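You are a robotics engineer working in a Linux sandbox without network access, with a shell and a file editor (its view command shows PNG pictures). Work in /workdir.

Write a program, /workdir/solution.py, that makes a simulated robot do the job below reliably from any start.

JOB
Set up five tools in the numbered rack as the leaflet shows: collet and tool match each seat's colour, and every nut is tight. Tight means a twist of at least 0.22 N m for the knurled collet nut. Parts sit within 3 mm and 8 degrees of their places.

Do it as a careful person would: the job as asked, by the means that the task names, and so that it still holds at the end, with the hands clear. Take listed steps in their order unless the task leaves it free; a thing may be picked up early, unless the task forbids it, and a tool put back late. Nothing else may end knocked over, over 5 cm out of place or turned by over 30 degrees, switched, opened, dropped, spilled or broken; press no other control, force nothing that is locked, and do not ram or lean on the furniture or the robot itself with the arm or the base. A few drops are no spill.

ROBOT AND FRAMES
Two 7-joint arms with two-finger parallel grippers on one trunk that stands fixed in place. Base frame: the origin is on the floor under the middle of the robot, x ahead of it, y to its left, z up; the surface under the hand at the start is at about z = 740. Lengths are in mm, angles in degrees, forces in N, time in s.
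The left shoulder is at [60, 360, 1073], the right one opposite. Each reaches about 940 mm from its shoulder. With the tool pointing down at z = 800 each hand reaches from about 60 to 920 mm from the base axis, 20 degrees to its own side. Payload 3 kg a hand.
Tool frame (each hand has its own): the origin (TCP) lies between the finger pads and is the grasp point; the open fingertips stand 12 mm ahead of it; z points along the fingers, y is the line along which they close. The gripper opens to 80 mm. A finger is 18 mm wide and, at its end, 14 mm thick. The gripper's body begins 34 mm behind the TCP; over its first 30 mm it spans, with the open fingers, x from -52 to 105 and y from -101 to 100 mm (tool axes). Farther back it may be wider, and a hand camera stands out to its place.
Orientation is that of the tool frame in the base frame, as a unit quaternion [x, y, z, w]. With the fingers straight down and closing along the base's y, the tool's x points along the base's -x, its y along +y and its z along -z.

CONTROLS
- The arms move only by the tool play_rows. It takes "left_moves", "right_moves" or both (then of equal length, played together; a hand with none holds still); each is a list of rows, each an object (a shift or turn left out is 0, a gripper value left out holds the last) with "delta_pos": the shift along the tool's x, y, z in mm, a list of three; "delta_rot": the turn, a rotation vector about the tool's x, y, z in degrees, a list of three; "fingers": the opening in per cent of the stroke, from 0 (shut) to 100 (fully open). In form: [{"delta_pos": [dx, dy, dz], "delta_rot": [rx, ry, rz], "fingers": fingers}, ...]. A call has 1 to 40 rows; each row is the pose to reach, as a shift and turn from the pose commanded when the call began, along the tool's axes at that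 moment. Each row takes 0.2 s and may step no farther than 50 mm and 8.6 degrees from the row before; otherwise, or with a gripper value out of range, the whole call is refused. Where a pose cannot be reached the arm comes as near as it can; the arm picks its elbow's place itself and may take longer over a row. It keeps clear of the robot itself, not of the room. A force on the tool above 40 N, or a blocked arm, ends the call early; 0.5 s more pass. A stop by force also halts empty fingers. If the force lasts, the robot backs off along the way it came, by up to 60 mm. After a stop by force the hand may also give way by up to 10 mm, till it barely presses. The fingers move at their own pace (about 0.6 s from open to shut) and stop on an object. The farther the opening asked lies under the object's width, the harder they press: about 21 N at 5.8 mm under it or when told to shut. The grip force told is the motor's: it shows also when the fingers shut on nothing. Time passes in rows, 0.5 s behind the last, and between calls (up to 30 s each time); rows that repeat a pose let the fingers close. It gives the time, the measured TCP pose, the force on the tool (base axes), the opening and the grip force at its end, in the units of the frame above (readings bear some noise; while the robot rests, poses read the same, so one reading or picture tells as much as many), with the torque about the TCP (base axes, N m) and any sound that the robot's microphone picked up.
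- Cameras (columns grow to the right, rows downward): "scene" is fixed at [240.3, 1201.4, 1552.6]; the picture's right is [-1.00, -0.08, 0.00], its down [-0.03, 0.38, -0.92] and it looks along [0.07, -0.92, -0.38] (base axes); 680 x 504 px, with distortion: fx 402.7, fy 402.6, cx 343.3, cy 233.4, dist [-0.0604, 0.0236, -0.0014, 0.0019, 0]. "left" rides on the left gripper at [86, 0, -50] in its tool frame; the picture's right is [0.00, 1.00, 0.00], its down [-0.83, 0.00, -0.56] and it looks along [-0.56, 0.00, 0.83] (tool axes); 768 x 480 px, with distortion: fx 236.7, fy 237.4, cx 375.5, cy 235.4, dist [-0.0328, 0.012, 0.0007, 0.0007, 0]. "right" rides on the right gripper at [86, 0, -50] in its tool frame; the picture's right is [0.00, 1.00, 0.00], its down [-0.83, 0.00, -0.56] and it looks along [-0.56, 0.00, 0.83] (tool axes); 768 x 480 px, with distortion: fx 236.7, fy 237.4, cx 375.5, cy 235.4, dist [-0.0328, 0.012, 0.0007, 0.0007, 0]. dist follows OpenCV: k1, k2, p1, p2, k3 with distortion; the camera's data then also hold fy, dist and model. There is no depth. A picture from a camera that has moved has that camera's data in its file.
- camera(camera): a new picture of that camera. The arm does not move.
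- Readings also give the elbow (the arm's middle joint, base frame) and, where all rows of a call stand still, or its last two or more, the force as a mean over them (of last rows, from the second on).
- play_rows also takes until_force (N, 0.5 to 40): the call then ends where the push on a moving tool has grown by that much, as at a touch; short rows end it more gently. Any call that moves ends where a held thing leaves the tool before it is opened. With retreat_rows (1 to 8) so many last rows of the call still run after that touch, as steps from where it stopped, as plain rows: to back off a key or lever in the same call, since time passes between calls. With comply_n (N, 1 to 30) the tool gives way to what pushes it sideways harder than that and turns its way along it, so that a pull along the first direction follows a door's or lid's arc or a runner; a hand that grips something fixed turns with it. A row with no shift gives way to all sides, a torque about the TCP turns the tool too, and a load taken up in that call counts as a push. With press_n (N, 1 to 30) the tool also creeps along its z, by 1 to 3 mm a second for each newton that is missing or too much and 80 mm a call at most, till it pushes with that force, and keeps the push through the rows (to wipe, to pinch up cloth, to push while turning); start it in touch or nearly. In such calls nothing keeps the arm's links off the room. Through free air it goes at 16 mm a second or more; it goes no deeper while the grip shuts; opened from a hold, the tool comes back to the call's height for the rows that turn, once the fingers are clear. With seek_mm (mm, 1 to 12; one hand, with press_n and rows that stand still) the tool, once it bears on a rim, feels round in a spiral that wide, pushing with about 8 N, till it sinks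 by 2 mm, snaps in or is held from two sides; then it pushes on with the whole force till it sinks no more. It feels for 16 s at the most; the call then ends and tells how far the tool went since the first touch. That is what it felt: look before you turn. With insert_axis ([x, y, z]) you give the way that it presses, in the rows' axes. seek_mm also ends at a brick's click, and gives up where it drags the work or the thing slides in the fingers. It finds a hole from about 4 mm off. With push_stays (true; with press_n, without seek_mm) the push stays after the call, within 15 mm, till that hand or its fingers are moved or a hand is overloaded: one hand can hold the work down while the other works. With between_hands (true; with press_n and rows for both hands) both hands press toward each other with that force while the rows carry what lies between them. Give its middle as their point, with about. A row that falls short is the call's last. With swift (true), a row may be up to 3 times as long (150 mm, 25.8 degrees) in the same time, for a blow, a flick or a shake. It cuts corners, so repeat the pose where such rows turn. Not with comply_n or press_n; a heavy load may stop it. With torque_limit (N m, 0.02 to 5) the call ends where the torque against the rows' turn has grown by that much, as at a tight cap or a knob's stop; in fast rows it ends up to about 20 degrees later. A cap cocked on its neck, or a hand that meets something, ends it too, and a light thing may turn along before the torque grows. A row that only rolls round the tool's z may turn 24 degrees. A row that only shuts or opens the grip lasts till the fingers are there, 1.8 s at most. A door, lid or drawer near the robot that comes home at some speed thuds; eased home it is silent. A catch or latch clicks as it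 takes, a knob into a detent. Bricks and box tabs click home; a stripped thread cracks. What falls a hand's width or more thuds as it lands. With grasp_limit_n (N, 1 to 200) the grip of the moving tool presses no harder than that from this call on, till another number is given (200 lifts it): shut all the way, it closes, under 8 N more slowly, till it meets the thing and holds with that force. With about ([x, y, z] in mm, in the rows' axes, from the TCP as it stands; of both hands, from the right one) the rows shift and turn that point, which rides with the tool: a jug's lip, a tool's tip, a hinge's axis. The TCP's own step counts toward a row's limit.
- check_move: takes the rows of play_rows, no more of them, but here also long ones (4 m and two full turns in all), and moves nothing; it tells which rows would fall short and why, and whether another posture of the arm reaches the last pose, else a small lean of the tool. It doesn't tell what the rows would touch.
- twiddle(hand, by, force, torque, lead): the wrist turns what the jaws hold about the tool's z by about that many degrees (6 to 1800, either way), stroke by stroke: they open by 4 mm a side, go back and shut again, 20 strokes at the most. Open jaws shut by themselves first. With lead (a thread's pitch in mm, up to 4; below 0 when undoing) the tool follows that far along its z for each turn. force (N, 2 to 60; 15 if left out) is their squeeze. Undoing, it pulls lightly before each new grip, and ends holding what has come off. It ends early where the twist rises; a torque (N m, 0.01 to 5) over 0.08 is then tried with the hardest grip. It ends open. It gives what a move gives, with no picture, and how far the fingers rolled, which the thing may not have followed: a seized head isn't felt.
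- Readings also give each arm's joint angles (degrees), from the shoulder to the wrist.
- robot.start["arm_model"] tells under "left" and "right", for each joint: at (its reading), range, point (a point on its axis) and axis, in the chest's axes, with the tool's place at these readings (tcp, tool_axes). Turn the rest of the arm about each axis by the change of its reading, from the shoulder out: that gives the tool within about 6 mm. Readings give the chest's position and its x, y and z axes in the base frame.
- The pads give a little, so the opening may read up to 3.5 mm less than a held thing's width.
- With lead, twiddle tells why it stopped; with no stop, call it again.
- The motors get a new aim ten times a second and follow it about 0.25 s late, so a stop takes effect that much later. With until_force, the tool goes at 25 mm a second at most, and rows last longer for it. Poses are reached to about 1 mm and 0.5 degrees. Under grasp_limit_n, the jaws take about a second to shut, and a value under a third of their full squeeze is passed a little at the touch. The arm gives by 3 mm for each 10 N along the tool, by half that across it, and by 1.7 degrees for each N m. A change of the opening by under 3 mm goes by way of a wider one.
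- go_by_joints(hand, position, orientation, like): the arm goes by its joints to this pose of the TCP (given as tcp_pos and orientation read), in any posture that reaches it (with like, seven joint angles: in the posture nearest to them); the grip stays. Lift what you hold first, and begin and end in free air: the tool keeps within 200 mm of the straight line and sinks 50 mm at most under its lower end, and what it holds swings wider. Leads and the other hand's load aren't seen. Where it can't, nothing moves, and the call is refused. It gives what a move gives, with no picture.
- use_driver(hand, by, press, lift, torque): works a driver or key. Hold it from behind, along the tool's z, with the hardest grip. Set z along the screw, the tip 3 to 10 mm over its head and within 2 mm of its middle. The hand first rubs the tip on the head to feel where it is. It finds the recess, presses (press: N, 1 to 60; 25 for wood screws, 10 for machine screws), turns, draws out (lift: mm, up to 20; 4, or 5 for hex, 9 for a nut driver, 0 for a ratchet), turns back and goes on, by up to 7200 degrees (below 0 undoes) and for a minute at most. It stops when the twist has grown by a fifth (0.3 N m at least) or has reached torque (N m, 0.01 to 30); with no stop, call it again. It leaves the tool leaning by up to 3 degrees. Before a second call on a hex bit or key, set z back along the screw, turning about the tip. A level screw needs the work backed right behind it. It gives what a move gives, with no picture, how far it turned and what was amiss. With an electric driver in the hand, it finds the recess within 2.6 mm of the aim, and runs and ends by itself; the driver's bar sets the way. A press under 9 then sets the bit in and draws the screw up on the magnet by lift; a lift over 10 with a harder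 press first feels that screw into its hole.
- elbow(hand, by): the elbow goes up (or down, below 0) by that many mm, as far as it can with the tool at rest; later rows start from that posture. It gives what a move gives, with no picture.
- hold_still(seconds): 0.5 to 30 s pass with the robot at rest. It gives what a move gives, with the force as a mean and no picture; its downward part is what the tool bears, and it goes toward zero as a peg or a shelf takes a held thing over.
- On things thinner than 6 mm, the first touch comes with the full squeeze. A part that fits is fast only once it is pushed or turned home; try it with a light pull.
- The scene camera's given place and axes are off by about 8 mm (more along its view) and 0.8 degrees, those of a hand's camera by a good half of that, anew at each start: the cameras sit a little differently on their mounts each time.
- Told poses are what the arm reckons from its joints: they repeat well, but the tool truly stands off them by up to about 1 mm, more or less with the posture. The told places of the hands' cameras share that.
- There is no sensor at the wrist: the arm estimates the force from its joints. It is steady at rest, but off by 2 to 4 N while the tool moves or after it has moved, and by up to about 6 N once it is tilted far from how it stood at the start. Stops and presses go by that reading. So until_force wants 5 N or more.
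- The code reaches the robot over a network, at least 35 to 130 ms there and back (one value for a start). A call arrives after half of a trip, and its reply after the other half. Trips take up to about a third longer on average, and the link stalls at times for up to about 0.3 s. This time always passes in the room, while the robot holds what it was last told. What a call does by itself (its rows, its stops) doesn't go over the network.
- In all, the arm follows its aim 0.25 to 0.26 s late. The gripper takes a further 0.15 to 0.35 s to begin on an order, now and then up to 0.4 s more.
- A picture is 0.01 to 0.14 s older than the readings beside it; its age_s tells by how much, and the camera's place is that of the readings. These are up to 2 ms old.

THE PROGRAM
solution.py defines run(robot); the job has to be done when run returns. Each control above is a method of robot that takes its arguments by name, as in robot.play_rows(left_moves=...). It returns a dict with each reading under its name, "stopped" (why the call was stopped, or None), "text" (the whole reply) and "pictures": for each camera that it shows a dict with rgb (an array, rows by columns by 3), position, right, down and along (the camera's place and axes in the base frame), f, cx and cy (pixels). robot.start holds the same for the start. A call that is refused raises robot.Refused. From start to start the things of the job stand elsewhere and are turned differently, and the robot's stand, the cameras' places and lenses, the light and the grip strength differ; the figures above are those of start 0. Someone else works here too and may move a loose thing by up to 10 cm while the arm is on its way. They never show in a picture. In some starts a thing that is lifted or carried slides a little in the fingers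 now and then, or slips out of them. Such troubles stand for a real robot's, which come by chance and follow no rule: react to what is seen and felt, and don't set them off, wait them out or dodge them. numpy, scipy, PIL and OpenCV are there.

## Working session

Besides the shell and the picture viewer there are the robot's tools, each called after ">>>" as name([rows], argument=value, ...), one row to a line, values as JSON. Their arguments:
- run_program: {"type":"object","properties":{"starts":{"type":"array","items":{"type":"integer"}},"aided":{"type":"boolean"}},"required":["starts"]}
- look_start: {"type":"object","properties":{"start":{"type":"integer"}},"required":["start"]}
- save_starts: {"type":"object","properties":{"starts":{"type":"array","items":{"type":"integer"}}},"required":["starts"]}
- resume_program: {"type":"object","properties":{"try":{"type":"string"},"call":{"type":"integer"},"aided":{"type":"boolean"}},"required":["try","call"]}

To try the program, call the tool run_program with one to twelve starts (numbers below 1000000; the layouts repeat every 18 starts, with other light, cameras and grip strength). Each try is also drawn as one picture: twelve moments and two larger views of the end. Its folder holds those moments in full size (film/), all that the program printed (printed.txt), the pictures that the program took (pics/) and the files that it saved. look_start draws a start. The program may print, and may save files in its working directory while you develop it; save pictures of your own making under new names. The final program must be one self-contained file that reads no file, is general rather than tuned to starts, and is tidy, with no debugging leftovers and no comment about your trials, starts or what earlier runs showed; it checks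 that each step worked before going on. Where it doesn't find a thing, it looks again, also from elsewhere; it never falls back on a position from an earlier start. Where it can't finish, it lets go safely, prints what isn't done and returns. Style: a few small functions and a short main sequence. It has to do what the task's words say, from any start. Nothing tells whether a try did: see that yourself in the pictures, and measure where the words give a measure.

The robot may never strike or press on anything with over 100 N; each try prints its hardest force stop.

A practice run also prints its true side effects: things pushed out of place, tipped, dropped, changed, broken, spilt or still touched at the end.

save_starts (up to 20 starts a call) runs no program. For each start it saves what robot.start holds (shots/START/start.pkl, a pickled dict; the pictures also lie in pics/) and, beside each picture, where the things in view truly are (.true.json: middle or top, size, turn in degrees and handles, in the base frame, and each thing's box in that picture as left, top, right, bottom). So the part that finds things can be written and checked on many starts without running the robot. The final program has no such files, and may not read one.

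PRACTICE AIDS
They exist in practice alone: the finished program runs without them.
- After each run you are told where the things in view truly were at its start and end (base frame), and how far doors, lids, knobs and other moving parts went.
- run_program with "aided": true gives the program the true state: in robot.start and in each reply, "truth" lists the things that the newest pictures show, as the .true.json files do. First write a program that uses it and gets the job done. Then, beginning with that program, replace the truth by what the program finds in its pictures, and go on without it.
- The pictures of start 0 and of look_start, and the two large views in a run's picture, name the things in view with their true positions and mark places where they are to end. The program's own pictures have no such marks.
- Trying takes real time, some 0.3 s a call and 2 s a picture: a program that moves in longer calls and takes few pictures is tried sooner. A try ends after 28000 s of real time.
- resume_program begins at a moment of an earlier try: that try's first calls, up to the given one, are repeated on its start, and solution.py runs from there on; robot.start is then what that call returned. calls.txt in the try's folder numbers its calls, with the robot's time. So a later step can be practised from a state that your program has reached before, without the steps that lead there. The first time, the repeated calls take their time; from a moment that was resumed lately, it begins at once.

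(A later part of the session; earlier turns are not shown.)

```bash
cd /workdir; cat src/h_look.py src/e_parts.py; cat dev/wrap.py; cat dev/drops.py; cat drops.sh
```

```text
# ---------------------------------------------------------------- looking round

SHAPES = [HOLDER, NUT, *COLLETS.values(), *TOOLS.values()]


def shoot(arm, stations):
    """Pictures from stations: the camera's place, and the hand's yaw and pitch."""
    pictures = []
    for eye, yaw, pitch in stations:
        axes = down(yaw * arm.sign, pitch)
        arm.go(Pose(eye - axes @ CAMERA, axes), gap=80)
        pictures.append(arm.picture())
    return pictures


def sweep(arm, shift=0):
    """Pictures of an arm's half of the bench."""
    places = [(450, 150), (450, 370), (450, 590), (740, 590), (740, 370), (740, 150)]
    stations = [(np.array([x, y * arm.sign, 1040]) + shift, -80, 15) for x, y in places]
    return shoot(arm, stations + [(np.array([600, 300 * arm.sign, 1040]) + shift, 0, 10)])


def survey(arms, bench):
    """Find the rack, tune the cameras on it and map the bench. Tells the colours of the seats."""
    pictures = {arm: sweep(arm) for arm in arms}
    for shift in (-70 * Z, 60 * X, None):
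        views = [View(picture, arm.mount, colour_gain(pictures[arm])) for arm in arms for picture in pictures[arm]]
        score, rack = find_rack(views)
        print("rack", score, rack)  # DEV
        if score > 1:
            break
        if shift is None:
            raise Failed("the rack is not to be seen")
        pictures = {arm: pictures[arm] + sweep(arm, shift) for arm in arms}
    colours, racks, views = read_labels(views, rack), [], []
    for arm in arms[::-1]:
        near = rack.at(np.array([-33, arm.sign * 80, 0]))
        stations = [([0, 0, 220], -80, 10), ([-100, 0, 160], 0, 0), ([50, 0, 180], 0, 30), ([0, 0, 220], 70, 10)]
        arm.gain = colour_gain(pictures[arm])
        pictures[arm] += shoot(arm, [(near + offset, yaw, pitch) for offset, yaw, pitch in stations])
        own = [View(picture, arm.mount, arm.gain) for picture in pictures[arm]]
        arm.mount, rack = calibrate(own, find_rack(own[-4:], rack)[1], colours)
        arm.eye = (own[-1].eye - arm.pose.place) @ arm.pose.axes
        print("calibrated", arm.side, arm.mount, rack, colours, calibrate.info)  # DEV
        racks, views = racks + [rack], views + [arm.view(picture) for picture in pictures[arm]]
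    bench.rack = Fixture(np.mean([rack.top for rack in racks], 0), np.mean([rack.yaw for rack in racks]))
    bench.note_fixtures(views)
    arm = nearest(arms, bench.stand.top)
    views += map(arm.view, shoot(arm, [(bench.stand.top + [x, 150 * arm.sign, 190], -90, 0) for x in (-90, 0, 90)]))
    note_parts(bench, views)
    return colours


def note_parts(bench, views):
    """Note how the parts are laid out."""
    found = [part for shape in SHAPES for part in sightings(shape, views, bench, bench.area(), fallen=False)]
    for part in sorted(found, key=bench.credit, reverse=True):
        if part.score > LIKELY and bench.has_room(part):
            bench.note(part)
    print("parts", *(f"\n   {p.shape.name} {p.middle} {p.axis} {p.score:.2f}" for p in bench.loose))  # DEV
    bench.first_views, bench.laid_out = views, list(bench.loose)
    bench.note_clutter(views)


def nearest(arms, point):
    """The arm that best reaches a point."""
    return min(arms, key=lambda arm: max(norm(arm.chain.points[0] - point), 740) + 10 * arm.parked)


def look_round(arms, point, height, offsets):
    """Views down onto a point from two rows of places that cross above it, as far as an arm gets there."""
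    arm, views = nearest(arms, point), []
    for yaw in (0, -80):
        with contextlib.suppress(Failed):
            views += arm.look_at(point, Pose(point, down(yaw * arm.sign)), height, offsets)
    return views


def follow_up(arms, bench, hints, count):
    """Note the plain ones among some sightings and look closely at a number of others. Tells those that stay in doubt."""
    checked, doubtful = [], []
    for hint in filter(bench.has_room, hints):
        print(f"hint {hint.shape.name} {hint.middle} {hint.axis} {hint.score:.2f} {bench.credit(hint):.2f}", TRUE(arms[0], hint)) if len(checked) < count and all(norm(hint.middle - place) > 25 for place in checked) else 0  # DEV
        if bench.credit(hint) > SURE:
            bench.note(hint)
        elif len(checked) < count and all(norm(hint.middle - place) > 25 for place in checked):
            checked.append(hint.middle)
            bench.loose.append(hint)
            views = look_round(arms, hint.middle, 115 + hint.shape.half, (-60, 60))
            bench.loose.remove(hint)
            seen = sightings(hint.shape, views, bench, around(hint.middle, 30 + hint.shape.half))[:1]
            print("examined", *(f"{p.middle} {p.axis} {p.score:.2f} {TRUE(arms[0], p)}" for p in seen))  # DEV
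            if seen and seen[0].score > LIKELY:
                bench.note(seen[0])
            else:
                bench.mirages.append(hint)
                doubtful += seen
    return doubtful


def hunt(arms, bench, shape):
    """Look for a missing part: first round where it was last seen, then all over the bench."""
    spot, bench.last_seen, views, doubtful = bench.last_seen, None, [], []
    if spot is not None:
        views += look_round(arms, np.r_[spot[:2].clip([400, -560], [780, 560]), TABLE], 250, (-110, 0, 110))
        doubtful += follow_up(arms, bench, sightings(shape, views, bench, around(spot, 190)), 3)
    if bench.misses(shape):
        bench.sweeps += 1
        shift = RANDOM.uniform([-50, -60, -60], [20, 60, 0])
        views += [arm.view(picture) for arm in arms for picture in sweep(arm, shift)]
        bench.note_fixtures(views)
        doubtful += follow_up(arms, bench, sightings(shape, views, bench, bench.area()), 7)
        bench.note_clutter(views)
    if doubtful and not bench.spare(shape):
        bench.note(max(doubtful, key=bench.credit))
        print("last resort", bench.loose[-1].middle, bench.loose[-1].score)  # DEV


def inspect(arm, part, like):
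    """Look closely at a loose part; tells where it is."""
    bench, mark = arm.bench, part.at(part.shape.mark[1])
    views = arm.look_at(mark, like, 150 if part.shape is HOLDER else 125)
    seen = refit(part, bench.best_views(views, mark))
    print(f"inspect {part.shape.name} {seen.middle} {seen.axis} {seen.score:.2f} moved {seen.middle - part.middle}", TRUE(arm, seen))  # DEV
    if seen.score < (FAINT if norm(seen.middle - part.middle) < 5 else LIKELY) or bench.rules_out(seen):
        bench.doubt(part)
        raise Failed(f"the {part.shape.name} is not where it was seen")
    bench.loose[bench.loose.index(part)] = seen
    return seen


def check_hold(arm):
    """Look at how a holder has swung in the fingers. Tells whether that differs from what was known."""
    held, pose, view = arm.held, arm.pose, arm.view()
    axes = (turn(Y, np.arange(-12, 97, 2)) @ -Z)[:, None]
    middles = lattice([-4, -2, 0, 2], [0], -NOSE - np.arange(-2, 13, 2)).reshape(-1, 3) @ frames(axes[:, 0], np.cross(axes[:, 0], Y))
    middles, axes = middles.reshape(-1, 3), np.broadcast_to(axes, middles.shape).reshape(-1, 3)
    scores = likeness(HOLDER, [view], pose.at(middles), axes @ pose.axes.T)
    weights = (scores - scores.max() + 0.03).clip(0) * (axes @ axes[scores.argmax()] > 0.99)
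    arm.held = Part(HOLDER, weights @ middles / weights.sum(), unit(weights @ axes))
    print(f"hold holder {scores.max():.2f} lean {LEAN(held):.1f} {LEAN(arm.held):.1f} {arm.held.at(NOSE)} gap {arm.gap}", TRUE(arm, pose.outside(arm.held)))  # DEV
    return norm(arm.held.at(-HOLDER.half) - held.at(-HOLDER.half)) > 4


def find_slots(view, holder):
    """Where the middle of a holder that stands in a seat is, and the yaw of its slots, from a view down onto it."""
    def light(points):
        return view.log_colour(view.pixels(points + 24.5 * Z)).mean(-1)

    middles = holder.middle + lattice(*[np.linspace(-4, 4, 33)] * 2, [0]).reshape(-1, 3)
    rings = light(middles[:, None, None] + np.array([circle(radius, 60) for radius in np.arange(21, 24.1, 0.5)]))
    middle = middles[(rings[:, 3:] - rings[:, :-3]).clip(0, 0.7).mean(2).max(1).argmax()]
    yaws = np.arange(0, 180, 0.5)
    strips = lattice([-11.5, -10, 10, 11.5, -7, -5.5, -2, 2, 5.5, 7], np.r_[-20.5:-17:1, 17.5:21:1], [0])[:, :, 0]
    strips = light(middle + strips @ turn(Z, yaws).mT[:, None]).mean(2)
    contrast = ndimage.gaussian_filter1d(strips[:, 4:].mean(1) - strips[:, :4].mean(1), 4, mode="wrap")
    print("slot", middle - holder.middle, yaws[contrast.argmax()], contrast.max())  # DEV
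    return middle, yaws[contrast.argmax()]


# ---------------------------------------------------------------- finding the parts

FAINT, LIKELY, SURE = 0.41, 0.53, 0.63  # scores of sightings


def likeness(shape, views, middles, axes):
    """How well the views show a part in each of many poses, from about 0 to 1."""
    total, weights = np.zeros(len(middles)), 1e-9
    for view in views:
        sight = view.eye - middles
        angle = np.degrees(np.arccos(np.clip(np.sum(unit(sight) * axes, 1), -1, 1)))
        patches, paints, edges, normals, rims = (column[np.rint(angle / 6).astype(int)] for column in shape.sketches)
        frame, origin = np.float32(frames(axes, sight)), np.float32(middles[:, None])
        across = normals * np.float32(1.5 * norm(sight) / view.picture["f"]).clip(shape.radii.max() / 12)[:, None, None]
        on, inside, outside = (view.pixels(origin + p @ frame) for p in (patches, edges - across, edges + across))
        contrast = np.tanh(norm(view.log_colour(inside) - view.log_colour(outside)) / 0.4)
        polarity = view.looks_like(rims, inside) - view.looks_like(rims, outside)
        seen_on, seen_edge = sample(view.clear, on), sample(view.clear, outside)
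        trust = (150 / norm(sight)) ** 2
        total = total + trust * (0.3 * (seen_on * view.looks_like(paints, on)).mean(1)
                                 + (seen_edge * (0.35 * contrast + 0.35 * polarity)).mean(1))
        weights = weights + trust * np.maximum(0.3 * seen_on.mean(1) + 0.7 * seen_edge.mean(1), 0.5)
    return total / weights


def isolation(part, views, bench):
    """How far a part hides wood that ought to show, while the wood round it does show, from 0 to 1."""
    others = [other for other in bench.loose + bench.seated if other.shape is not part.shape]
    cloud, marks = part.cloud() - part.middle, []
    for view in views:
        ways = circle(1, 24) @ frames(unit(view.eye - part.middle), X)
        rim = cloud[(cloud @ ways.T).argmax(0)]
        points = part.middle + np.array([0.3 * rim, 0.7 * rim, ways * (np.sum(rim * ways, 1)[:, None] + 6)])
        behind = view.eye + (points - view.eye) * (TABLE + 0.5 - view.eye[2]) / (points - view.eye)[..., 2:]
        pixels = view.pixels(points)
        odd = (sample(view.clear, pixels) - view.bare(pixels)) * ~bench.hidden(behind, view.eye, others)
        marks.append(odd[:2].mean() - 2 * odd[2].mean())
    return np.clip(marks or [0], 0, 1).mean()


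def judged(part, views, bench):
    """A sighting's score: how many views agree on it, and how well it stands out from the wood."""
    views = bench.best_views(views, part.middle, 5)
    votes = [likeness(part.shape, [view], part.middle[None], part.axis[None])[0] for view in views]
    return np.mean([0.25, *votes]) + 0.15 * np.tanh(isolation(part, views, bench) / 0.2)


def rated(part, views, bench):
    """A sighting with its score: less at an odd tilt, on a label, and where the same showed while no part was there."""
    on_label = norm(bench.rack.at(LABELS) - part.at(part.shape.mark[1])).min() < 20
    usual = 0.05 * (part.shape is HOLDER) + 0.17 * part.in_stand() - 0.03 * part.shape.oddness(part.axis) - 0.06 * on_label
    before = 0 if any(overlap(part, other) for other in bench.laid_out) else judged(part, bench.first_views, bench)
    return replace(part, score=judged(part, views, bench) + usual - np.clip(before - 0.28, 0, 0.15))


def fit(shape, views, middles, axes, settle, shift=3.0, swing=8.0, rounds=9):
    """The best pose near some guesses; settle() turns any poses into ones that the part can really have."""
    for shrink in 0.7 ** np.arange(rounds):
        middles, axes = settle(middles, axes)
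        scores = likeness(shape, views, middles, axes) - 0.03 * shape.oddness(axes)
        best = np.argsort(-scores)[:8]
        part = Part(shape, middles[best[0]], axes[best[0]], scores[best[0]])
        if part.score < 0.4 - 0.25 * shrink:
            break
        kept = np.resize(best, 96 if swing else 40)
        noise = RANDOM.normal(size=(2, len(kept), 3)) * shrink
        noise[:, :len(best)] = 0
        middles, axes = middles[kept] + shift * noise[0], unit(axes[kept] + np.radians(swing) * noise[1])
    return part


def search(shape, views, bench, area, level, tilts, seeds=40):
    """Likely poses of parts that rest at a level within an area, given by its low and high corner."""
    material, height, size = shape.mark
    ground = lattice(*(np.arange(low, high + 1, 3) for low, high in zip(*area)), [level])[:, :, 0]
    axes = np.vstack([circle(np.sin(t), int(1 + 23.9 * np.sin(t))) + np.cos(t) * Z for t in np.radians(tilts)])
    lifts = np.unique(np.rint((shape.depth(axes) + height * axes[:, 2]) / 4) * 4)
    marks = ndimage.gaussian_filter(np.max([fused(views, material, ground + lift * Z) for lift in lifts], 0), size / 6)
    promise = (marks - ndimage.grey_opening(marks, (1, 2 * size))).clip(None, marks - ndimage.grey_opening(marks, (2 * size, 1)))
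    promise *= bench.bears(ground)
    offsets = lattice(*[np.linspace(-0.6, 0.6, 3 if len(axes) > 1 else 7) * size] * 2, [0]).reshape(-1, 1, 3)
    found = []
    while len(found) < seeds and promise.max() > 0.06:
        seed = ground[np.unravel_index(promise.argmax(), promise.shape)]
        promise[norm(ground - seed) < 1.6 * size] = 0
        if near := bench.best_views(views, seed + lifts[0] * Z):
            guesses = (seed + offsets - height * axes).reshape(-1, 3), np.tile(axes, (len(offsets), 1))
            base = HOLE_FLOOR if bench.footing[Bench.cells(seed)] == HOLE_FLOOR > level else level
            found.append(fit(shape, near, *guesses, resting(shape, base), swing=8 * (len(axes) > 1)))
    return found


def sightings(shape, views, bench, area, fallen=True):
    """What views seem to show of missing parts in an area, the likeliest first: as they are laid out, or also fallen."""
    area, found = np.clip(area, *bench.area()), []
    rests = [shape.rests] if shape is HOLDER else [[tilt] for tilt in shape.rests if fallen or tilt == 0]
    if shape in TOOLS.values():
        found += search(shape, views, bench, around(bench.stand.top, 130), HOLE_FLOOR, [0])
        rests = [*rests, [20, 45, 68]] if fallen else []
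    for level, tilts in itertools.product((TABLE, bench.stand.top[2], RACK_TOP) if fallen else (TABLE,), rests):
        found += search(shape, views, bench, area, level, tilts)
    found = [rated(part, views, bench) for part in found if part.score > 0.3 and not bench.rules_out(part)]
    bench.loose = [other for other in bench.loose if not any(ousts(part, other, views, bench) for part in found)]
    found = [part for part in found if part.score > FAINT and bench.has_room(part)]
    found = [part for part in found if not any(other.score > part.score and overlap(part, other) for other in found)]
    return sorted(found, key=bench.credit, reverse=True)


def ousts(sighting, part, views, bench):
    """Whether a sighting shows so much better than a part noted in its place that this must have been moved."""
    return sighting.score > LIKELY and overlap(sighting, part) and sighting.score > judged(part, views, bench) + 0.2


def around(point, reach):
    return point[:2] - reach, point[:2] + reach


def refit(part, views, reach=6):
    """A resting part's pose as close views show it."""
    shape, swing = part.shape, 6 * (abs(part.axis[2]) < 0.999)
    middles = part.middle + lattice(*[np.arange(-reach, reach + 1, 1.5)] * 2, [0]).reshape(-1, 3)
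    settle = resting(shape, part.middle[2] - shape.depth(part.axis))
    part = fit(shape, views, middles, np.tile(part.axis, (len(middles), 1)), settle, 1.5, swing)
    if shape is NUT and abs(part.axis[2]) < 0.7:
        return by_groove(part, views, settle)
    return centred(part, views, lattice(*[np.linspace(-1.5, 1.5, 13)] * 2, [0]).reshape(-1, 3))


def centred(part, views, shifts):
    """The part at the middle of those shifts that the views support best."""
    scores = likeness(part.shape, views, part.middle + shifts, np.tile(part.axis, (len(shifts), 1)))
    weights = (scores - scores.max() + 0.04).clip(0)
    return replace(part, middle=part.middle + weights @ shifts / weights.sum(), score=scores.max())


def by_groove(nut, views, settle):
    """The pose of a nut that lies on its side, from the dark groove round its closed end."""
    middles = nut.middle + lattice(*[np.arange(-8, 8.1, 0.8)] * 2, [0]).reshape(-1, 1, 3)
    middles, axes = settle(*(poses.reshape(-1, 3) for poses in np.broadcast_arrays(middles, circle(1, 90))))
    arcs, scores = circle(17, 36)[np.arange(-7, 8)] + np.outer([6.4, 8.3, 10.2], Z)[:, None], 0
    for view in views:
        light = view.log_colour(view.pixels(middles[:, None, None] + arcs @ frames(axes, view.eye - middles)[:, None])).mean(-1)
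        scores += (light[:, ::2].min(1) - light[:, 1]).clip(-0.5, 0.5).mean(1) / len(views)
    likely = np.argsort(-scores)[:200]
    best = likely[np.argmax(scores[likely] + likeness(NUT, views, middles[likely], axes[likely]))]
    return replace(nut, middle=middles[best], axis=axes[best])


def resting(shape, level):
    return lambda middles, axes: (np.c_[middles[:, :2], level + shape.depth(axes)], axes)


def overlap(one, other):
    return (norm(one.core()[:, None] - other.core()) < 0.55 * (one.shape.core_radii[:, None] + other.shape.core_radii)).any()


import pickle, time, traceback, glob
import builtins
def print(*a, **k):
    with open('log.txt', 'a') as f: builtins.print(*a, **k, file=f)
np.set_printoptions(suppress=True, precision=2, linewidth=220)
def LEAN(h): return np.degrees(np.arctan2(h.axis[0], -h.axis[2]))
def TRUE(arm, part):
    words = part.shape.name.split()
    c = [t for t in arm.robot.truth or [] if words[0] in t['name'] and (len(words) == 1 or ('collet' in t['name']) == (words[1] == 'collet'))]
    if not c: return ''
    t = min(c, key=lambda t: norm(np.array(t['centre']) - part.middle)); e = part.middle - t['centre']
    return f"| err {e.round(1)} tilt {t.get('tilt')}" if norm(e) < 60 else '| far'
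SEEN = {}
class Proxy:
    def __init__(s, robot, n=0): s.r, s.n, s.start, s.Refused, s.truth, s.t = robot, n, robot.start, robot.Refused, None, 0
    def __getattr__(s, name):
        def call(**kw):
            r = getattr(s.r, name)(**kw); s.n += 1; s.t = r.get('t', s.t)
            if name == 'camera': s.truth = r.get('truth'); SEEN.update({t['name'] + (str(np.round(np.array(t['centre']) / 9)) if t['name'].split()[-1] in ('nut', 'holder') else ''): t for t in s.truth or []}); print(f'[{s.n}]', end=' '); open('truth.txt', 'a').write(repr((s.n, [(t['name'], t['centre'], t.get('tilt'), t.get('yaw')) for t in s.truth or []])) + '\n')
            else: s.last = r
            x = {k: str(v)[:90] for k, v in r.items() if k not in ('t', 'text', 'pictures', 'truth', 'chest position', 'chest axes', 'taken', 'head pan, tilt', 'stops so far', 'hardest press of base, trunk or arm so far') and not k.startswith(('left_', 'right_', 'stopped in')) and 'joints allow' not in k and v is not None}
            if (x and not ('torque_limit' in kw)) or name == 'go_by_joints': print(f'  !! [{s.n}] {name}', x)
            return r
        return call
class Pk(pickle.Pickler):
    def persistent_id(s, o):
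        if isinstance(o, Shape): return 'S' + o.name
        if isinstance(o, Proxy) or isinstance(o, View): return 'R'
        if isinstance(o, type) and globals().get(o.__name__) is o: return 'C' + o.__name__
def KIND(shape): return 'fit_' + shape.name.split()[-1]
T_MAX = 3600
def CHECKPOINT(shape, arms, bench, seat, colour):
    SEEN.clear(); r = arms[0].robot; print(f'\n== {KIND(shape)} {colour} call {r.n} t {r.t:.0f} real {time.time() - T0:.0f}')
    with open(f'state{r.n}.pkl', 'wb') as f: Pk(f).dump((KIND(shape), arms, bench, colour))
    if r.t > T_MAX: raise SystemError('time cap')
real_run = run
def run(robot):
    global T0, survey, persist
    T0 = time.time(); r = Proxy(robot)
    try:
        if 'arm_model' in robot.start and not RESUME: return real_run(r)
        class Up(pickle.Unpickler):
            def persistent_load(s, i): return r if i == 'R' else globals()[i[1:]] if i[0] == 'C' else next(x for x in SHAPES if x.name == i[1:])
        r.n = RESUME[1]; name, arms, bench, colour = Up(open(f'/workdir/runs/{RESUME[0]}/state{r.n}.pkl', 'rb')).load()
        import sys; sys.path.insert(0, '/workdir/dev'); import data
        base = RESUME[0] if not glob.glob(f'/workdir/runs/{RESUME[0]}/base.txt') else open(f'/workdir/runs/{RESUME[0]}/base.txt').read(); open('base.txt', 'w').write(base)
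        n0 = min(int(f.split('state')[-1][:-4]) for f in glob.glob(f'/workdir/runs/{base}/state*.pkl'))
        bench.laid_out, bench.sweeps = Up(open(f'/workdir/runs/{base}/state{n0}.pkl', 'rb')).load()[2].loose, 0
        cams = [n for l in open(f'/workdir/runs/{base}/calls.txt') if l.strip().endswith('camera') and (n := int(l.split()[0])) <= n0]
        bench.first_views = [View(data.load(f), a.mount, a.gain) for n in cams for f in [data.picfile(base, n)] for a in [arms['right' in f]]]
        for a in arms: a.balks = getattr(a, 'balks', []); a.berth = Pose(np.array([300.0, 620 * a.sign, 1050]), down())
        todo = [(s[c], seat, c) for s in (dict.fromkeys(SHANKS, HOLDER), COLLETS, TOOLS, dict.fromkeys(SHANKS, NUT)) for seat, c in reversed(list(zip(bench.rack.at(SEATS), SHANKS)))]
        k = [(KIND(s), c) for s, _, c in todo].index((name, colour))
        if 'EXPERIMENT' in globals(): return EXPERIMENT(arms, bench, todo[k:])
        for s, seat, c in todo[k:k + RESUME[2]]: persist(arms, bench, s, seat, c)
    except Exception: print(traceback.format_exc()[-1500:])
    finally: print(f'end t {r.t:.0f} real {time.time() - T0:.0f} cpu {time.process_time():.0f}')

# ---- practice only: open the fingers on the way, to exercise the recovery
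_rng = None; _dropped = {}; _plan = {}
_play, _take, _persist = Arm.play, take, persist
def take(plan):
    global _rng
    _rng = _rng or np.random.default_rng(int(abs(plan.arm.mount[0]) * 1e6))
    sh = plan.part.shape; key = (sh.name, plan.arm.bench.lacks(sh))
    p = P_HOLDER if sh is HOLDER else 0.1 if key in _dropped else P_SMALL
    _plan.clear()
    if _rng.random() < p: _plan.update(key=key, rows=int(_rng.integers(4, 26)))
    return _take(plan)
def play(self, rows, aim, **limits):
    if self.held and _plan and 'delta_pos' in rows[0]:
        if limits and self.pose.place[2] > 860: _plan.clear()
        elif len(rows) <= _plan['rows']: _plan['rows'] -= len(rows)
        else:
            k = _plan['rows']; _dropped[_plan['key']] = 1; _plan.clear()
            rows = (rows + [rows[-1]] * 3)[:k + 3][:40]; rows = [dict(r, fingers=min((self.gap + 6) / 0.8, 100)) if i >= k else r for i, r in enumerate(rows)]
            self.read(self.robot.play_rows(**{f"{self.side}_moves": rows})); self.aim = self.pose
            print('DROP', self.held.shape.name, self.pose.place); self.lose()
    return _play(self, rows, aim, **limits)
Arm.play = play
_dead = set()
def persist(arms, bench, shape, seat, colour):
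    if colour in _dead: return
    try: _persist(arms, bench, shape, seat, colour)
    except Failed as f: print('Not done (skipped):', f); _dead.add(colour); bench.last_seen = None
_hunt = hunt
def hunt(arms, bench, shape):
    SEEN.clear(); _hunt(arms, bench, shape); w = shape.name.split()
    print('   TRUTH', [(np.round(t['centre']).astype(int).tolist(), t.get('tilt'), t.get('yaw')) for t in SEEN.values() if w[0] in t['name'] and (len(w) == 1 or ('collet' in t['name']) == (w[1] == 'collet')) and t['centre'][2] not in (807, 870)])
#!/bin/bash
# drops.sh P_HOLDER P_SMALL : dev build with deliberate drops
cd /workdir; ./build.sh dev $3 $4 $5 $6; { echo "P_HOLDER, P_SMALL = $1, $2"; cat dev/drops.py; } >> solution.py; python -c "exec(open('solution.py').read())"
```

```bash
cd /workdir; cat src/a_head.py src/b_shapes.py src/c_view.py
```

```text
"""Set up five tools in the numbered rack: holders, then collets, then tools, then nuts, done up tight.

Lengths are in mm and angles in degrees; places are in the base frame unless said otherwise.
"""
import contextlib
import functools
import itertools
from dataclasses import dataclass, replace

import cv2
import numpy as np
from scipy import ndimage
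from scipy.optimize import approx_fprime, least_squares
from scipy.spatial import cKDTree
from scipy.spatial.transform import Rotation, Slerp

X, Y, Z = np.eye(3)
TABLE = 740.0


# ---------------------------------------------------------------- geometry

def norm(v):
    return np.linalg.norm(v, axis=-1)


def unit(v):
    return v / np.maximum(norm(v), 1e-9)[..., None]


def turn(axis, degrees):
    return Rotation.from_rotvec(np.multiply.outer(np.radians(degrees), axis)).as_matrix()


def rotvec(matrix):
    return np.degrees(Rotation.from_matrix(matrix).as_rotvec())


def down(yaw=0.0, pitch=0.0):
    """Tool axes with the fingers down; a positive pitch leans the fingers toward the camera's side."""
    return turn(Z, yaw) @ np.diag([-1.0, 1.0, -1.0]) @ turn(Y, pitch)


def lattice(xs, ys, zs):
    return np.stack(np.meshgrid(xs, ys, zs, indexing="ij"), -1).astype(float)


def circle(radius, count):
    angles = np.arange(count) * 2 * np.pi / count
    return radius * np.c_[np.cos(angles), np.sin(angles), np.zeros(count)]


def frames(axes, toward):
    """Frames, as rows, with z along the axes and x as near to a given way as can be."""
    side = unit(np.cross(axes, toward))
    return np.stack([np.cross(side, axes), side, axes], -2)


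def disc(radius):
    return np.uint8(np.hypot(*np.ogrid[-radius:radius + 1, -radius:radius + 1]) < radius + 0.5)


# ---------------------------------------------------------------- what the things look like

WOOD = np.array([0.60, 0.46, 0.34])
SHANKS = {"red": 8, "yellow": 6, "green": 12, "blue": 7, "white": 10}
FLUTES = {"red": "mirror", "yellow": "mirror", "green": "mirror", "blue": "black", "white": "black"}
MATERIALS = [*SHANKS, "steel", "slate", "black", "wood", "mirror"]
RACK_TOP, HOLE_FLOOR = TABLE + 72, TABLE + 4
SEATS = lattice([0], np.arange(2, -3, -1) * 74, [0]).reshape(-1, 3)  # from the middle of the rack's top
LABELS = SEATS + [-32.8, 21.5, 0]
HOLES = lattice(np.arange(-2, 3) * 48, [-25], [0]).reshape(-1, 3)  # from the middle of the top of the tools' stand
RANDOM = np.random.default_rng(0)


@dataclass
class Fit:
    """How a part goes into its place."""
    home: float  # the height of its middle over the rack's top
    rim: float  # how far above that it first can meet something
    rest: float  # how far above that it rests till it is turned
    slack: float  # how much higher than meant it may be let go
    hover: float = 8.0  # how far above the rim it is brought, as it may have slid down in the fingers


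class Shape:
    """A turned part. Its profile runs from the bottom round the outside into the bore: (height, radius, material)."""

    def __init__(self, name, profile, mark, rests, fit):
        self.name, self.profile, self.fit = name, profile, fit
        self.mark = mark  # its most telling patch: material, height, size
        self.rests = rests  # the tilts at which it can lie
        self.heights, self.radii = np.array([row[:2] for row in profile], float).T
        self.half = self.heights.max()
        self.cloud = self.surface(2.0)[0]
        self.core = np.linspace(-0.7, 0.7, 9) * self.half
        self.core_radii = np.array([norm(self.cloud[abs(self.cloud[:, 2] - height) < 2, :2]).max() for height in self.core])

    def surface(self, step):
        points, labels = [], []
        for (h0, r0, _), (h1, r1, material) in itertools.pairwise(self.profile):
            for h, r in np.linspace((h0, r0), (h1, r1), int(np.hypot(h1 - h0, r1 - r0) / step) + 2):
                points.append(circle(r, int(2 * np.pi * r / step) + 1) + h * Z)
                labels += [MATERIALS.index(material)] * len(points[-1])
        return np.vstack(points), np.array(labels)

    def depth(self, axes):
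        """How far below its middle the part reaches."""
        up = np.clip(axes[..., 2:], -1, 1)
        return (self.radii * np.sqrt(1 - up ** 2) - self.heights * up).max(-1)

    def oddness(self, axes):
        """How unusual it is for the part to rest with its axis so, from 0 to 1."""
        tilts = np.degrees(np.arccos(np.clip(axes[..., 2:], -1, 1)))
        return (abs(tilts - self.rests).min(-1) / 15 - 0.2).clip(0, 1)

    def sketches(self):
        """The sketches for every 6 degrees between the part's axis and the line of sight."""
        cell = norm(self.cloud).max() / 70
        points, labels = self.surface(cell / 2)
        rings = [circle(radius, 300) + height * Z for height, radius in zip(self.heights, self.radii)]
        flanks = [points[points[:, 1] == 0] @ turn(Z, angle) for angle in (90, -90)]
        sides = (sketch(points, labels, np.vstack(rings + flanks), angle, cell) for angle in range(0, 181, 6))
        return [np.array(column) for column in zip(*sides)]


def sketch(points, labels, curves, angle, cell):
    """What shows of a surface from one side: patches and their materials, edges with their normals and materials."""
    def cells(places):
        return tuple((np.rint(places @ frame[:, :2] / cell).astype(int) + 80).T)

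    def spread(weights, pairs):
        total = np.cumsum(weights * (np.arange(161) >= 80))
        rows, columns = np.divmod(np.searchsorted(total, (np.arange(pairs) + RANDOM.random(pairs)) / pairs * total[-1]), 161)
        return np.tile(rows, 2), np.tile(columns, 2)

    def mirrored(vectors):
        return np.float32(vectors * np.repeat([[1, 1, 1], [1, -1, 1]], len(vectors) // 2, 0))

    frame = turn(Y, angle)
    order = np.argsort(points @ frame[:, 2])
    nearest = np.full((161, 161), -1)
    nearest[cells(points[order])] = order
    image, depth = np.where(nearest < 0, -1, labels[nearest]), np.where(nearest < 0, -99, points[nearest] @ frame[:, 2])
    normals, share, rim = np.zeros(image.shape + (3,)), np.zeros(image.shape), np.zeros(image.shape, bool)
    for label in np.unique(image)[1:]:
        patch = ndimage.binary_opening(image == label)
        slope = np.stack(np.gradient(cv2.GaussianBlur(patch.astype(float), None, 2)), -1)
        normals[patch] = -unit(slope[patch]) @ frame.T[:2]
        rim |= patch & ~ndimage.binary_erosion(patch)
        share[patch] = 3 if MATERIALS[label] in SHANKS else 0.5 if MATERIALS[label] == "mirror" else 1
    inner, edge = spread(share * ~rim, 24), spread(share * rim, 52)
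    curves = curves[curves @ frame[:, 2] > ndimage.minimum_filter(depth, 3)[cells(curves)] - cell]
    edges = curves[cKDTree(curves @ frame[:, :2] / cell + 80).query(np.transpose(edge) + normals[edge] @ frame[:, :2] / 2)[1]]
    return mirrored(points[nearest[inner]]), image[inner], mirrored(edges), mirrored(normals[edge]), image[edge]


def collet_shape(colour):
    bore = SHANKS[colour] / 2 + 0.2
    profile = [(-10, 0, ""), (-10, bore, "black"), (-16, bore, "black"), (-16, 6.5, "mirror"), (7, 9.5, "mirror"),
               (8, 8.8, "mirror"), (16, 8.8, colour), (16, bore, colour), (0, bore, "black"), (0, 0, "black")]
    return Shape(f"{colour} collet", profile, (colour, 14, 7), (0, 83, 180), Fit(50, 22, 0, 6))


def tool_shape(colour):
    radius, flutes = SHANKS[colour] / 2, FLUTES[colour]
    profile = [(-37.5, 0, ""), (-37.5, radius, "mirror"), (-1, radius, "mirror"), (9, radius, colour),
               (12, radius, "mirror"), (36, radius, flutes), (37.5, 0, flutes)]
    return Shape(f"{colour} tool", profile, (colour, 4, 4), (0, 90), Fit(71.5, 32, 0, 22, 24))


HOLDER = Shape("holder", [(-61, 0, ""), (-61, 4, "black"), (-56, 5.2, "black"), (-53, 3, "black"), (-46, 3, "black"),
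                          (-46, 7.5, "black"), (-43, 8.2, "black"), (6.5, 15.9, "steel"), (6.5, 23, "black"),
                          (24.5, 23, "black"), (24.5, 12, "black"), (48.5, 12, "black"), (61.5, 12.4, "mirror"),
                          (61.5, 10, "black"), (40, 7, "black"), (40, 0, "black")],
               ("black", 20, 14), (0, 15, 76, 90, 180), Fit(-5, 73, 7, 18))
NUT = Shape("nut", [(6, 0, ""), (6, 6.8, "wood"), (6, 13, "mirror"), (-12, 13, "mirror"), (-12, 16.5, "steel"),
                    (9, 17, "mirror"), (12, 14.5, "mirror"), (12, 6.8, "steel"), (7, 6.8, "black"), (7, 0, "black")],
            ("steel", 12, 11), (0, 90, 180), Fit(58, 62.5, 4.5, 5))
COLLETS = {colour: collet_shape(colour) for colour in SHANKS}
TOOLS = {colour: tool_shape(colour) for colour in SHANKS}


@dataclass(eq=False)
class Part:
    shape: Shape
    middle: np.ndarray
    axis: np.ndarray
    score: float = 1.0

    def at(self, height):
        return self.middle + height * self.axis

    def above(self, rise):
        return replace(self, middle=self.middle + rise * Z)

    def in_stand(self):
        return self.shape in TOOLS.values() and self.axis[2] > 0.99 and abs(self.middle[2] - self.shape.half - HOLE_FLOOR) < 1

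    def cloud(self):
        return self.middle + self.shape.cloud @ frames(self.axis, X + 0.1 * Y)

    def core(self):
        return self.at(self.shape.core[:, None])


# ---------------------------------------------------------------- pictures

class View:
    """A hand camera's picture, corrected for its mount and its colour cast, with each pixel's likely material."""

    def __init__(self, picture, mount, gain):
        self.picture = picture
        self.remount(mount)
        log = np.log(picture["rgb"] * gain + 0.02).astype(np.float32)
        looks = materials(cv2.GaussianBlur(log, None, 0.6))
        light = log.mean(2, keepdims=True)
        vivid = log + 2 * cv2.GaussianBlur(log - light, None, 0.6) / (1 + (0.15 / np.exp(light)) ** 2)
        self.tones = np.uint8((50 * vivid + 200).clip(0, 255))  # 50 steps to a factor of e
        self.materials = np.uint8(255 * np.vstack([looks[material] for material in MATERIALS]))
        self.clear = np.zeros(log.shape[:2], np.uint8)  # where the gripper hides nothing
        self.clear[3:285, 3:-3] = 1

    def remount(self, mount):
        told = np.array([self.picture[axis] for axis in ("right", "down", "along")]).T
        self.axes = told @ turn(mount[3:], 1)
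        self.eye = self.picture["position"] + told @ mount[:3]

    def unmask(self, palm, *fingers):
        """Open the view between and beside the fingers, given by their points, down to the edge of the palm."""
        self.clear[3:int(self.pixels(palm)[0, 1]), 3:-3] = 1
        for finger in fingers:
            cv2.fillConvexPoly(self.clear, cv2.convexHull(np.int32(self.pixels(finger).round())), 0)

    def pixels(self, points):
        f, fy, cx, cy = (float(self.picture[name]) for name in ("f", "fy", "cx", "cy"))
        k1, k2, p1, p2, k3 = map(float, self.picture["dist"])
        local = (np.float32(points) - np.float32(self.eye)) @ np.float32(self.axes)
        depth = np.maximum(local[..., 2], 1)
        x, y = local[..., 0] / depth, local[..., 1] / depth
        r = np.minimum(x * x + y * y, 5)
        scale = 1 + r * (k1 + r * (k2 + r * k3)) + 2 * (p1 * y + p2 * x)
        return np.stack([f * (x * scale + p2 * r) + cx, fy * (y * scale + p1 * r) + cy], -1)

    def log_colour(self, pixels):
        return sample(self.tones, pixels) / np.float32(50)

    def looks_like(self, material, pixels):
        """How much pixels look like a material, given by its name or by a number for each pixel."""
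        number = MATERIALS.index(material) if isinstance(material, str) else material
        return sample(self.materials, pixels + np.float32(np.multiply.outer(number, [0, len(self.tones)]))) / np.float32(255)

    def bare(self, pixels):
        """How plainly pixels show the bench's wood or the tape on it."""
        return sample(self.clear, pixels) * np.minimum(self.looks_like("wood", pixels) + self.looks_like("yellow", pixels), 1)


def materials(log):
    """How much each pixel looks like each material, from 0 to 1."""
    def over(value, limit, softness=0.05):
        return 0.5 + 0.5 * np.tanh((value - limit) / (2 * softness))

    light = np.exp(log).mean(2)
    redness, blueness = log[..., 0] - log[..., 1], log[..., 2] - log[..., 1]
    grey = over(0.19, np.hypot(redness - 0.05, blueness + 0.04), 0.02)
    wood = over(0.2, np.hypot(redness - 0.3, blueness + 0.38), 0.02) * over(light, 0.11, 0.015)
    lit, area = (cv2.GaussianBlur(image, None, 25) + 0.02 for image in (wood * light / 0.48, wood))
    light = light / (lit / area) ** 0.8  # the wood nearby tells how deep the shade is
    return {"red": over(redness, 0.6) * over(blueness, -0.5) * over(light, 0.12, 0.02),
            "yellow": over(-0.75, blueness) * over(0.42, redness, 0.02) * over(light, 0.2, 0.02),
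            "green": over(-0.12, redness) * over(-0.2, blueness),
            "blue": over(-0.1, redness) * over(blueness, 0.17),
            "white": grey * over(light, 0.42),
            "steel": grey * over(light, 0.27, 0.03),
            "slate": grey * over(0.45, light, 0.03),
            "mirror": 0.5 + 0.5 * grey * over(light, 0.2, 0.03),
            "black": over(0.22, light, 0.025),
            "wood": wood}


def colour_gain(pictures):
    """The gain per colour that gives the bench's wood its usual look."""
    return WOOD / np.median(np.vstack([picture["rgb"][:285:4, ::4].reshape(-1, 3) for picture in pictures]), 0)


def sample(image, pixels):
    """Bilinear values of an image at any array of pixel places; 0 outside it."""
    flat = pixels.reshape(-1, 2)
    padded = np.pad(flat, ((0, -len(flat) % 512), (0, 0))).reshape(-1, 512, 2)
    values = cv2.remap(image, padded, None, cv2.INTER_LINEAR).reshape((-1,) + image.shape[2:])
    return values[:len(flat)].reshape(pixels.shape[:-1] + image.shape[2:])


def fused(views, material, points):
    """How much points in space look like a material, trusting most the views from right above them."""
    total, weights = np.zeros(points.shape[:-1], np.float32), 1e-3
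    for view in views:
        pixels = view.pixels(points)
        weight = sample(view.clear, pixels) * unit(np.float32(view.eye - points))[..., 2] ** 8
        total, weights = total + weight * view.looks_like(material, pixels), weights + weight
    return total / weights
```

```bash
cd /workdir; cat src/f_arm.py
```

```text
# ---------------------------------------------------------------- the arms

class Failed(Exception):
    """A step did not work."""


def box(xs, ys, zs, step):
    """Points on the faces of a box."""
    sides = zip((xs, ys, zs), (step, step, 2 * step))
    points = lattice(*(np.linspace(low, high, (high - low) // gap + 2) for (low, high), gap in sides))
    points[1:-1, 1:-1, 1:-1] = np.nan
    return points[~np.isnan(points[..., 0])]


CAMERA = np.array([86.0, 0, -50])
FINGER = np.vstack([box((-9, 9), (0, 14), (-2, 12), 5), box((-9, 9), (0, 21), (-14, -2), 7), box((-10, 10), (0, 27), (-34, -14), 7)])
PALM = np.vstack([box((-20, 20), (-102, 102), (-103, -34), 8), box((-52, -20), (-16, 16), (-76, -42), 8),
                  box((70, 108), (-16, 16), (-80, -44), 8), box((20, 80), (-16, 16), (-110, -70), 9),
                  box((-30, 30), (40, 96), (-150, -103), 14), *(circle(46 + z / 20, 16) - z * Z for z in range(105, 330, 22))])
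KNUCKLE = np.vstack([circle(58 * np.sin(a), int(1 + 14 * np.sin(a))) - 58 * np.cos(a) * Z for a in (0, 0.4, 0.8, 1.3)])


def fingers(gap):
    return [(FINGER + gap / 2 * Y) * [1, side, 1] for side in (1, -1)]


@dataclass
class Pose:
    """The place and the axes of a hand, or many of them."""
    place: np.ndarray
    axes: np.ndarray

    def __add__(self, shift):
        return Pose(self.place + shift, self.axes)

    def __getitem__(self, index):
        return Pose(self.place[index], self.axes[index])

    def at(self, points):
        return self.place[..., None, :] + points @ self.axes.mT

    def outside(self, held):
        return replace(held, middle=self.place + self.axes @ held.middle, axis=self.axes @ held.axis)

    def inside(self, part):
        return replace(part, middle=(part.middle - self.place) @ self.axes, axis=part.axis @ self.axes)

    def angle(self, other):
        return norm(rotvec(self.axes.mT @ other.axes))


def joined(*poses):
    return Pose(np.vstack([pose.place for pose in poses]), np.vstack([pose.axes.reshape(-1, 3, 3) for pose in poses]))


def paced(path, step):
    """A path cut into rows of at most a step each; a fast one begins and ends gently."""
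    effort = np.maximum(norm(np.diff(path.place, axis=0)) / step, path[1:].angle(path[:-1]) / min(8, step / 2))
    effort = np.r_[0, np.cumsum(effort + 1e-6)]
    count = int(effort[-1]) + (3 if step > 10 else 1)
    rows = np.minimum(np.minimum(np.arange(count), np.arange(count)[::-1]) + 1, 3 if step > 10 else 1)
    times = np.cumsum(rows) / rows.sum() * effort[-1]
    places = np.column_stack([np.interp(times, effort, column) for column in path.place.T])
    return Pose(places, Slerp(effort, Rotation.from_matrix(path.axes))(times).as_matrix())


class Chain:
    """An arm's joints."""

    def __init__(self, start, side):
        model, chest, origin = start["arm_model"][side], np.array(start["chest axes"]), start["chest position"]
        self.zero, (self.low, self.high) = np.array(model["at"]), np.array(model["range"]).T
        self.points, self.axes = model["point"] @ chest + origin, unit(model["axis"] @ chest)
        self.tool = Pose(model["tcp"] @ chest + origin, Rotation.from_matrix((model["tool_axes"] @ chest).T).as_matrix())

    def forward(self, joints):
        """The hand's poses in many postures, and a point on each joint's axis and that axis."""
        spin, shift, points, axes = np.tile(np.eye(3), (len(joints), 1, 1)), 0, [], []
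        for point, axis, angles in zip(self.points, self.axes, (joints - self.zero).T):
            points.append(spin @ point + shift)
            axes.append(spin @ axis)
            spin = spin @ turn(axis, angles)
            shift = points[-1] - spin @ point
        return Pose(spin @ self.tool.place + shift, spin @ self.tool.axes), points, axes

    def forearm(self, joints):
        """Points on the underside of the forearm and the wrist, which bulge toward the other arm, in many postures."""
        _, points, axes = self.forward(joints)
        back, inward = unit(points[3] - points[5]), axes[5] * -np.sign(self.axes[5, 1] * self.points[0, 1])
        middles = [points[5] + b * back + i * inward for b, i in ((0, 0), (0, 40), (0, 78), (65, 78), (130, 55), (195, 15), (260, 0))]
        return np.hstack([middle[:, None] + KNUCKLE for middle in middles])

    def solve(self, poses):
        """The postures for many poses, and how awkward each is: without end where the pose is out of reach."""
        joints = np.tile([0.0, 10, 0, 110, 0, 60, 0], (len(poses.place), 1))
        joints[:, 0] = np.degrees(np.arctan2(*(poses.place - self.points[0]).T[1::-1]))
        for done in np.linspace(0, 1, 36):
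            reached, points, axes = self.forward(joints)
            slopes = np.dstack([np.cross(axes, reached.place - points) / 300, axes]).transpose(1, 2, 0)
            error = np.c_[(poses.place - reached.place) / 300, np.radians(rotvec(poses.axes @ reached.axes.mT))]
            relax = np.radians(joints) * [0, 0, -0.4, 0, -0.1, 0, 0] * (done < 0.7)
            wanted = error[..., None] - slopes @ relax[..., None]
            change = relax + (slopes.mT @ np.linalg.solve(slopes @ slopes.mT + 2e-3 * np.eye(6), wanted))[..., 0]
            change *= np.eye(7)[6] if done < 0.05 else 0.3 / np.maximum(abs(change).max(1, keepdims=True), 0.3)
            joints += np.degrees(change)
            joints[:, :6] = joints[:, :6].clip(self.low[:6] + 6, self.high[:6] - 6)
        middle = (self.low + self.high) / 2
        joints[:, 6] = (joints[:, 6] - middle[6] + 180) % 360 + middle[6] - 180
        room = np.minimum(self.high - joints, joints - self.low - [0, 0, 0, 30, 0, 0, 0]).min(1)
        cost = (joints[:, 2] / 60) ** 2 + (joints[:, 4] / 90) ** 2 + (joints[:, 3] / 10 - 15).clip(0) ** 2 + (1 - room / 20).clip(0)
        return joints, np.where((norm(error) < 3e-3) & (room > 4), cost, np.inf)


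class Arm:
    """One arm with its gripper and its camera."""

    def __init__(self, robot, side, bench):
        self.robot, self.side, self.bench = robot, side, bench
        self.sign = 1 if side == "left" else -1
        self.chain = Chain(robot.start, side)
        self.mount, self.eye, self.gain = np.zeros(6), CAMERA, None
        self.held = None  # the part in the fingers, in the tool frame
        self.other, self.parked, self.berth = None, False, Pose(np.array([300.0, 620 * self.sign, 1050]), down())
        self.balks = []  # the poses that it did not get to
        self.wariness = 0  # how much higher it travels after it has met something unforeseen
        self.read(robot.start)
        self.aim = self.pose

    def read(self, reply):
        place, turned, joints, self.gap = (reply[f"{self.side}_{name}"]
                                           for name in ("tcp_pos", "orientation", "joint angles", "finger_gap"))
        self.pose, self.joints = Pose(np.array(place, float), Rotation.from_quat(turned).as_matrix()), np.array(joints)

    def play(self, rows, aim, **limits):
        """Play rows that lead to an aim. Tells why the hand did not get there, if it did not."""
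        try:
            reply = self.robot.play_rows(**{f"{self.side}_moves": rows}, **limits)
        except self.robot.Refused as refusal:
            raise Failed(f"a move was refused: {refusal}") from refusal
        self.read(reply)
        short = norm(self.pose.place - aim.place) > 3 or self.pose.angle(aim) > 2
        stop = reply["stopped"] or next((name for name in reply if short and "out of reach" in name), "")
        self.aim = self.pose if stop else aim
        if self.held and (self.gap < 1.5 or "left the tool" in stop):
            self.lose()
        return stop

    def lose(self):
        lost, self.held = self.pose.outside(self.held), None
        self.bench.last_seen = lost.middle
        self.follow(self.aim + 10 * Z, 5, gap=2 * lost.shape.radii.max() + 11)
        raise Failed(f"the {lost.shape.name} slipped out of the fingers")

    def follow(self, path, step, gap=None, **limits):
        path = paced(joined(self.aim, path), step)
        opening = {} if gap is None else {"fingers": min(gap / 0.8, 100)}
        for first in range(0, len(path.place), 40):
            poses, start = path[first:first + 40], self.aim
            shifts, turns = (poses.place - start.place) @ start.axes, rotvec(start.axes.T @ poses.axes)
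            rows = [{"delta_pos": s, "delta_rot": t, **opening} for s, t in zip(shifts.tolist(), turns.tolist())]
            if stop := self.play(rows, poses[-1], **limits):
                return stop
        return ""

    def move(self, path, step=25, gap=None):
        """Move through free air; the next move then makes up for what this one was off."""
        if stop := self.follow(path, step, gap):
            raise Failed(stop)
        self.aim = self.pose

    def feel(self, pose, step=2.5, force=6):
        """Move slowly where the hand may meet something. Tells whether it did."""
        return bool(self.follow(pose, step, until_force=force))

    def set_gap(self, gap):
        return self.play([{"fingers": min(gap / 0.8, 100)}], self.aim)

    def roll(self, degrees, step, **limits):
        angles = np.linspace(0, degrees, int(abs(degrees) / step) + 2)[1:].tolist()
        aim = Pose(self.aim.place, self.aim.axes @ turn(Z, degrees))
        return self.play([{"delta_rot": [0, 0, angle]} for angle in angles], aim, **limits)

    def wrist_roll(self):
        """How far the hand is rolled from the middle of its wrist's range."""
        chain = self.chain
        return np.sign(chain.axes[6] @ chain.tool.axes[:, 2]) * (self.joints[6] - (chain.low[6] + chain.high[6]) / 2)

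    def lifts(self, poses, margin, gap=None):
        """How far poses have to rise for the arm and its load to clear everything by a margin."""
        load = [self.held.cloud()[::5]] if self.held else []
        relief = grown(self.bench.relief().clip(TABLE + 40), margin) + margin
        hand = joined(poses).at(np.vstack([PALM, *fingers(gap or self.gap), *load]))
        forearm = self.chain.forearm(self.chain.solve(joined(poses))[0])
        return depth_into(relief, np.hstack([hand, forearm])).clip(0).reshape(poses.place.shape[:-1])

    def raised(self, pose, lift):
        """A pose lifted, and drawn in as far as the arm's length asks for."""
        poses = joined(*(pose + lift * Z + pull * unit(self.chain.points[0] - pose.place) for pull in range(0, 130, 4)))
        return poses[(self.chain.solve(poses)[1] < np.inf).argmax()]

    def way_to(self, goal, joints):
        """The way that turns all joints evenly; a load is carried low and over the open bench if the arm reaches that."""
        even = self.chain.forward(np.linspace(self.joints, joints, 61)[1:])[0]
        for way in self.bench.open_ways(self.aim.place, goal.place)[[0, 2, 5, 12, 30]] if self.held else []:
            path = Pose(way, even.axes)
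            if self.chain.solve(path + self.lifts(path, 24)[:, None] * Z)[1].max() < np.inf:
                return path
        return even

    def go(self, goal, gap=None):
        """Go up, across and down to a pose, or as near above it as there is ample room."""
        if not self.other.parked and goal is not self.berth:
            self.other.park()
        self.parked = False
        self.back_out()
        if lift := self.lifts(self.aim, 8):
            self.move(self.raised(self.aim, lift + 5), 15)
        above = self.raised(goal, self.lifts(goal, 10, gap))
        joints = self.chain.solve(joined(above))[0][0]
        near = norm(above.place - self.aim.place) < 130 and above.angle(self.aim) < 40
        path = paced(joined(self.aim, above), 10) if near else self.way_to(above, joints)
        path += ndimage.maximum_filter1d(self.lifts(path, 10 if near else 24, gap), 3)[:, None] * Z + self.wariness * Z
        stop = self.follow(joined(path[:-1], above), 35 if self.held else 48, gap)
        if "out of reach" in stop:
            stop = self.go_by_joints(self.raised(above, 70), joints) or self.follow(above, 25, gap)
        if stop:
            self.balks.append(above)
            self.wariness = min(self.wariness + 20, 60)
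            self.feel(self.raised(self.aim, 50), 5, 20)
            raise Failed(stop)
        self.aim = self.pose

    def back_out(self):
        """Draw the fingers and their load out from under whatever may be right above them."""
        points = self.aim.at(np.vstack(fingers(self.gap) + ([self.held.cloud()[::5]] if self.held else [])))
        if (shift := self.bench.way_out(points)).any():
            self.feel(joined(self.aim + 4 * Z, self.aim + 4 * Z + shift), 5, 15)

    def go_by_joints(self, goal, joints):
        self.follow(self.raised(self.aim, 70), 25)
        try:
            self.read(self.robot.go_by_joints(hand=self.side, position=goal.place.tolist(), like=joints.tolist(),
                                              orientation=Rotation.from_matrix(goal.axes).as_quat().tolist()))
        except self.robot.Refused:
            return f"the {self.side} arm finds no way"
        self.aim = self.pose
        return ""

    def reluctance(self, poses):
        """The cost of how awkward poses are, how near to the other arm, and how like to ones that this did not get to."""
        costs = self.chain.solve(poses)[1] + (420 - norm((poses.place - self.other.chain.points[0])[:, :2])).clip(0) / 30
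        for balk in self.balks:
            costs += (norm((poses.place - balk.place)[:, :2]) < 150) * (1 + 2 * (poses.angle(balk) < 40))
        return costs

    def park(self):
        self.go(self.berth)
        self.parked = True

    def picture(self):
        gripper = [self.pose.at(points) for points in (np.array([[20, 0, -30]]), *fingers(self.gap))]
        return {**self.robot.camera(camera=self.side)["pictures"][self.side], "gripper": gripper}

    def view(self, picture=None):
        view = View(picture or self.picture(), self.mount, self.gain)
        view.unmask(*view.picture["gripper"])
        return view

    def look_at(self, point, like, height=115, offsets=(-45, 45)):
        """Views down onto a point from places along the tool's y, with the hand turned much like a given pose."""
        axes = np.array([down(yaw, pitch) for yaw in range(0, 360, 15) for pitch in (8, 20, 34)])
        sight = height * Z + 2.5 * self.bench.way_out(point + circle(10, 8))
        axes = axes[abs(np.degrees(np.arctan2(sight @ axes[..., 0].T, -sight @ axes[..., 2].T)) - 21) < 18]
        stations = [Pose(point + sight + axes @ (offset * Y - self.eye), axes) for offset in offsets]
        lifts = np.max([self.lifts(poses, 14) for poses in stations], 0)
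        stations = [poses + lifts[:, None] * Z for poses in stations]
        costs = stations[0].angle(like) / 30 + lifts / 30 + np.max([self.reluctance(poses) for poses in stations], 0)
        if costs.min() == np.inf:
            raise Failed(f"the {self.side} hand can't look at {point.round()}")
        views = []
        for pose in sorted((poses[costs.argmin()] for poses in stations), key=lambda pose: norm(pose.place - self.aim.place)):
            self.go(pose)
            views.append(self.view())
        return views
```

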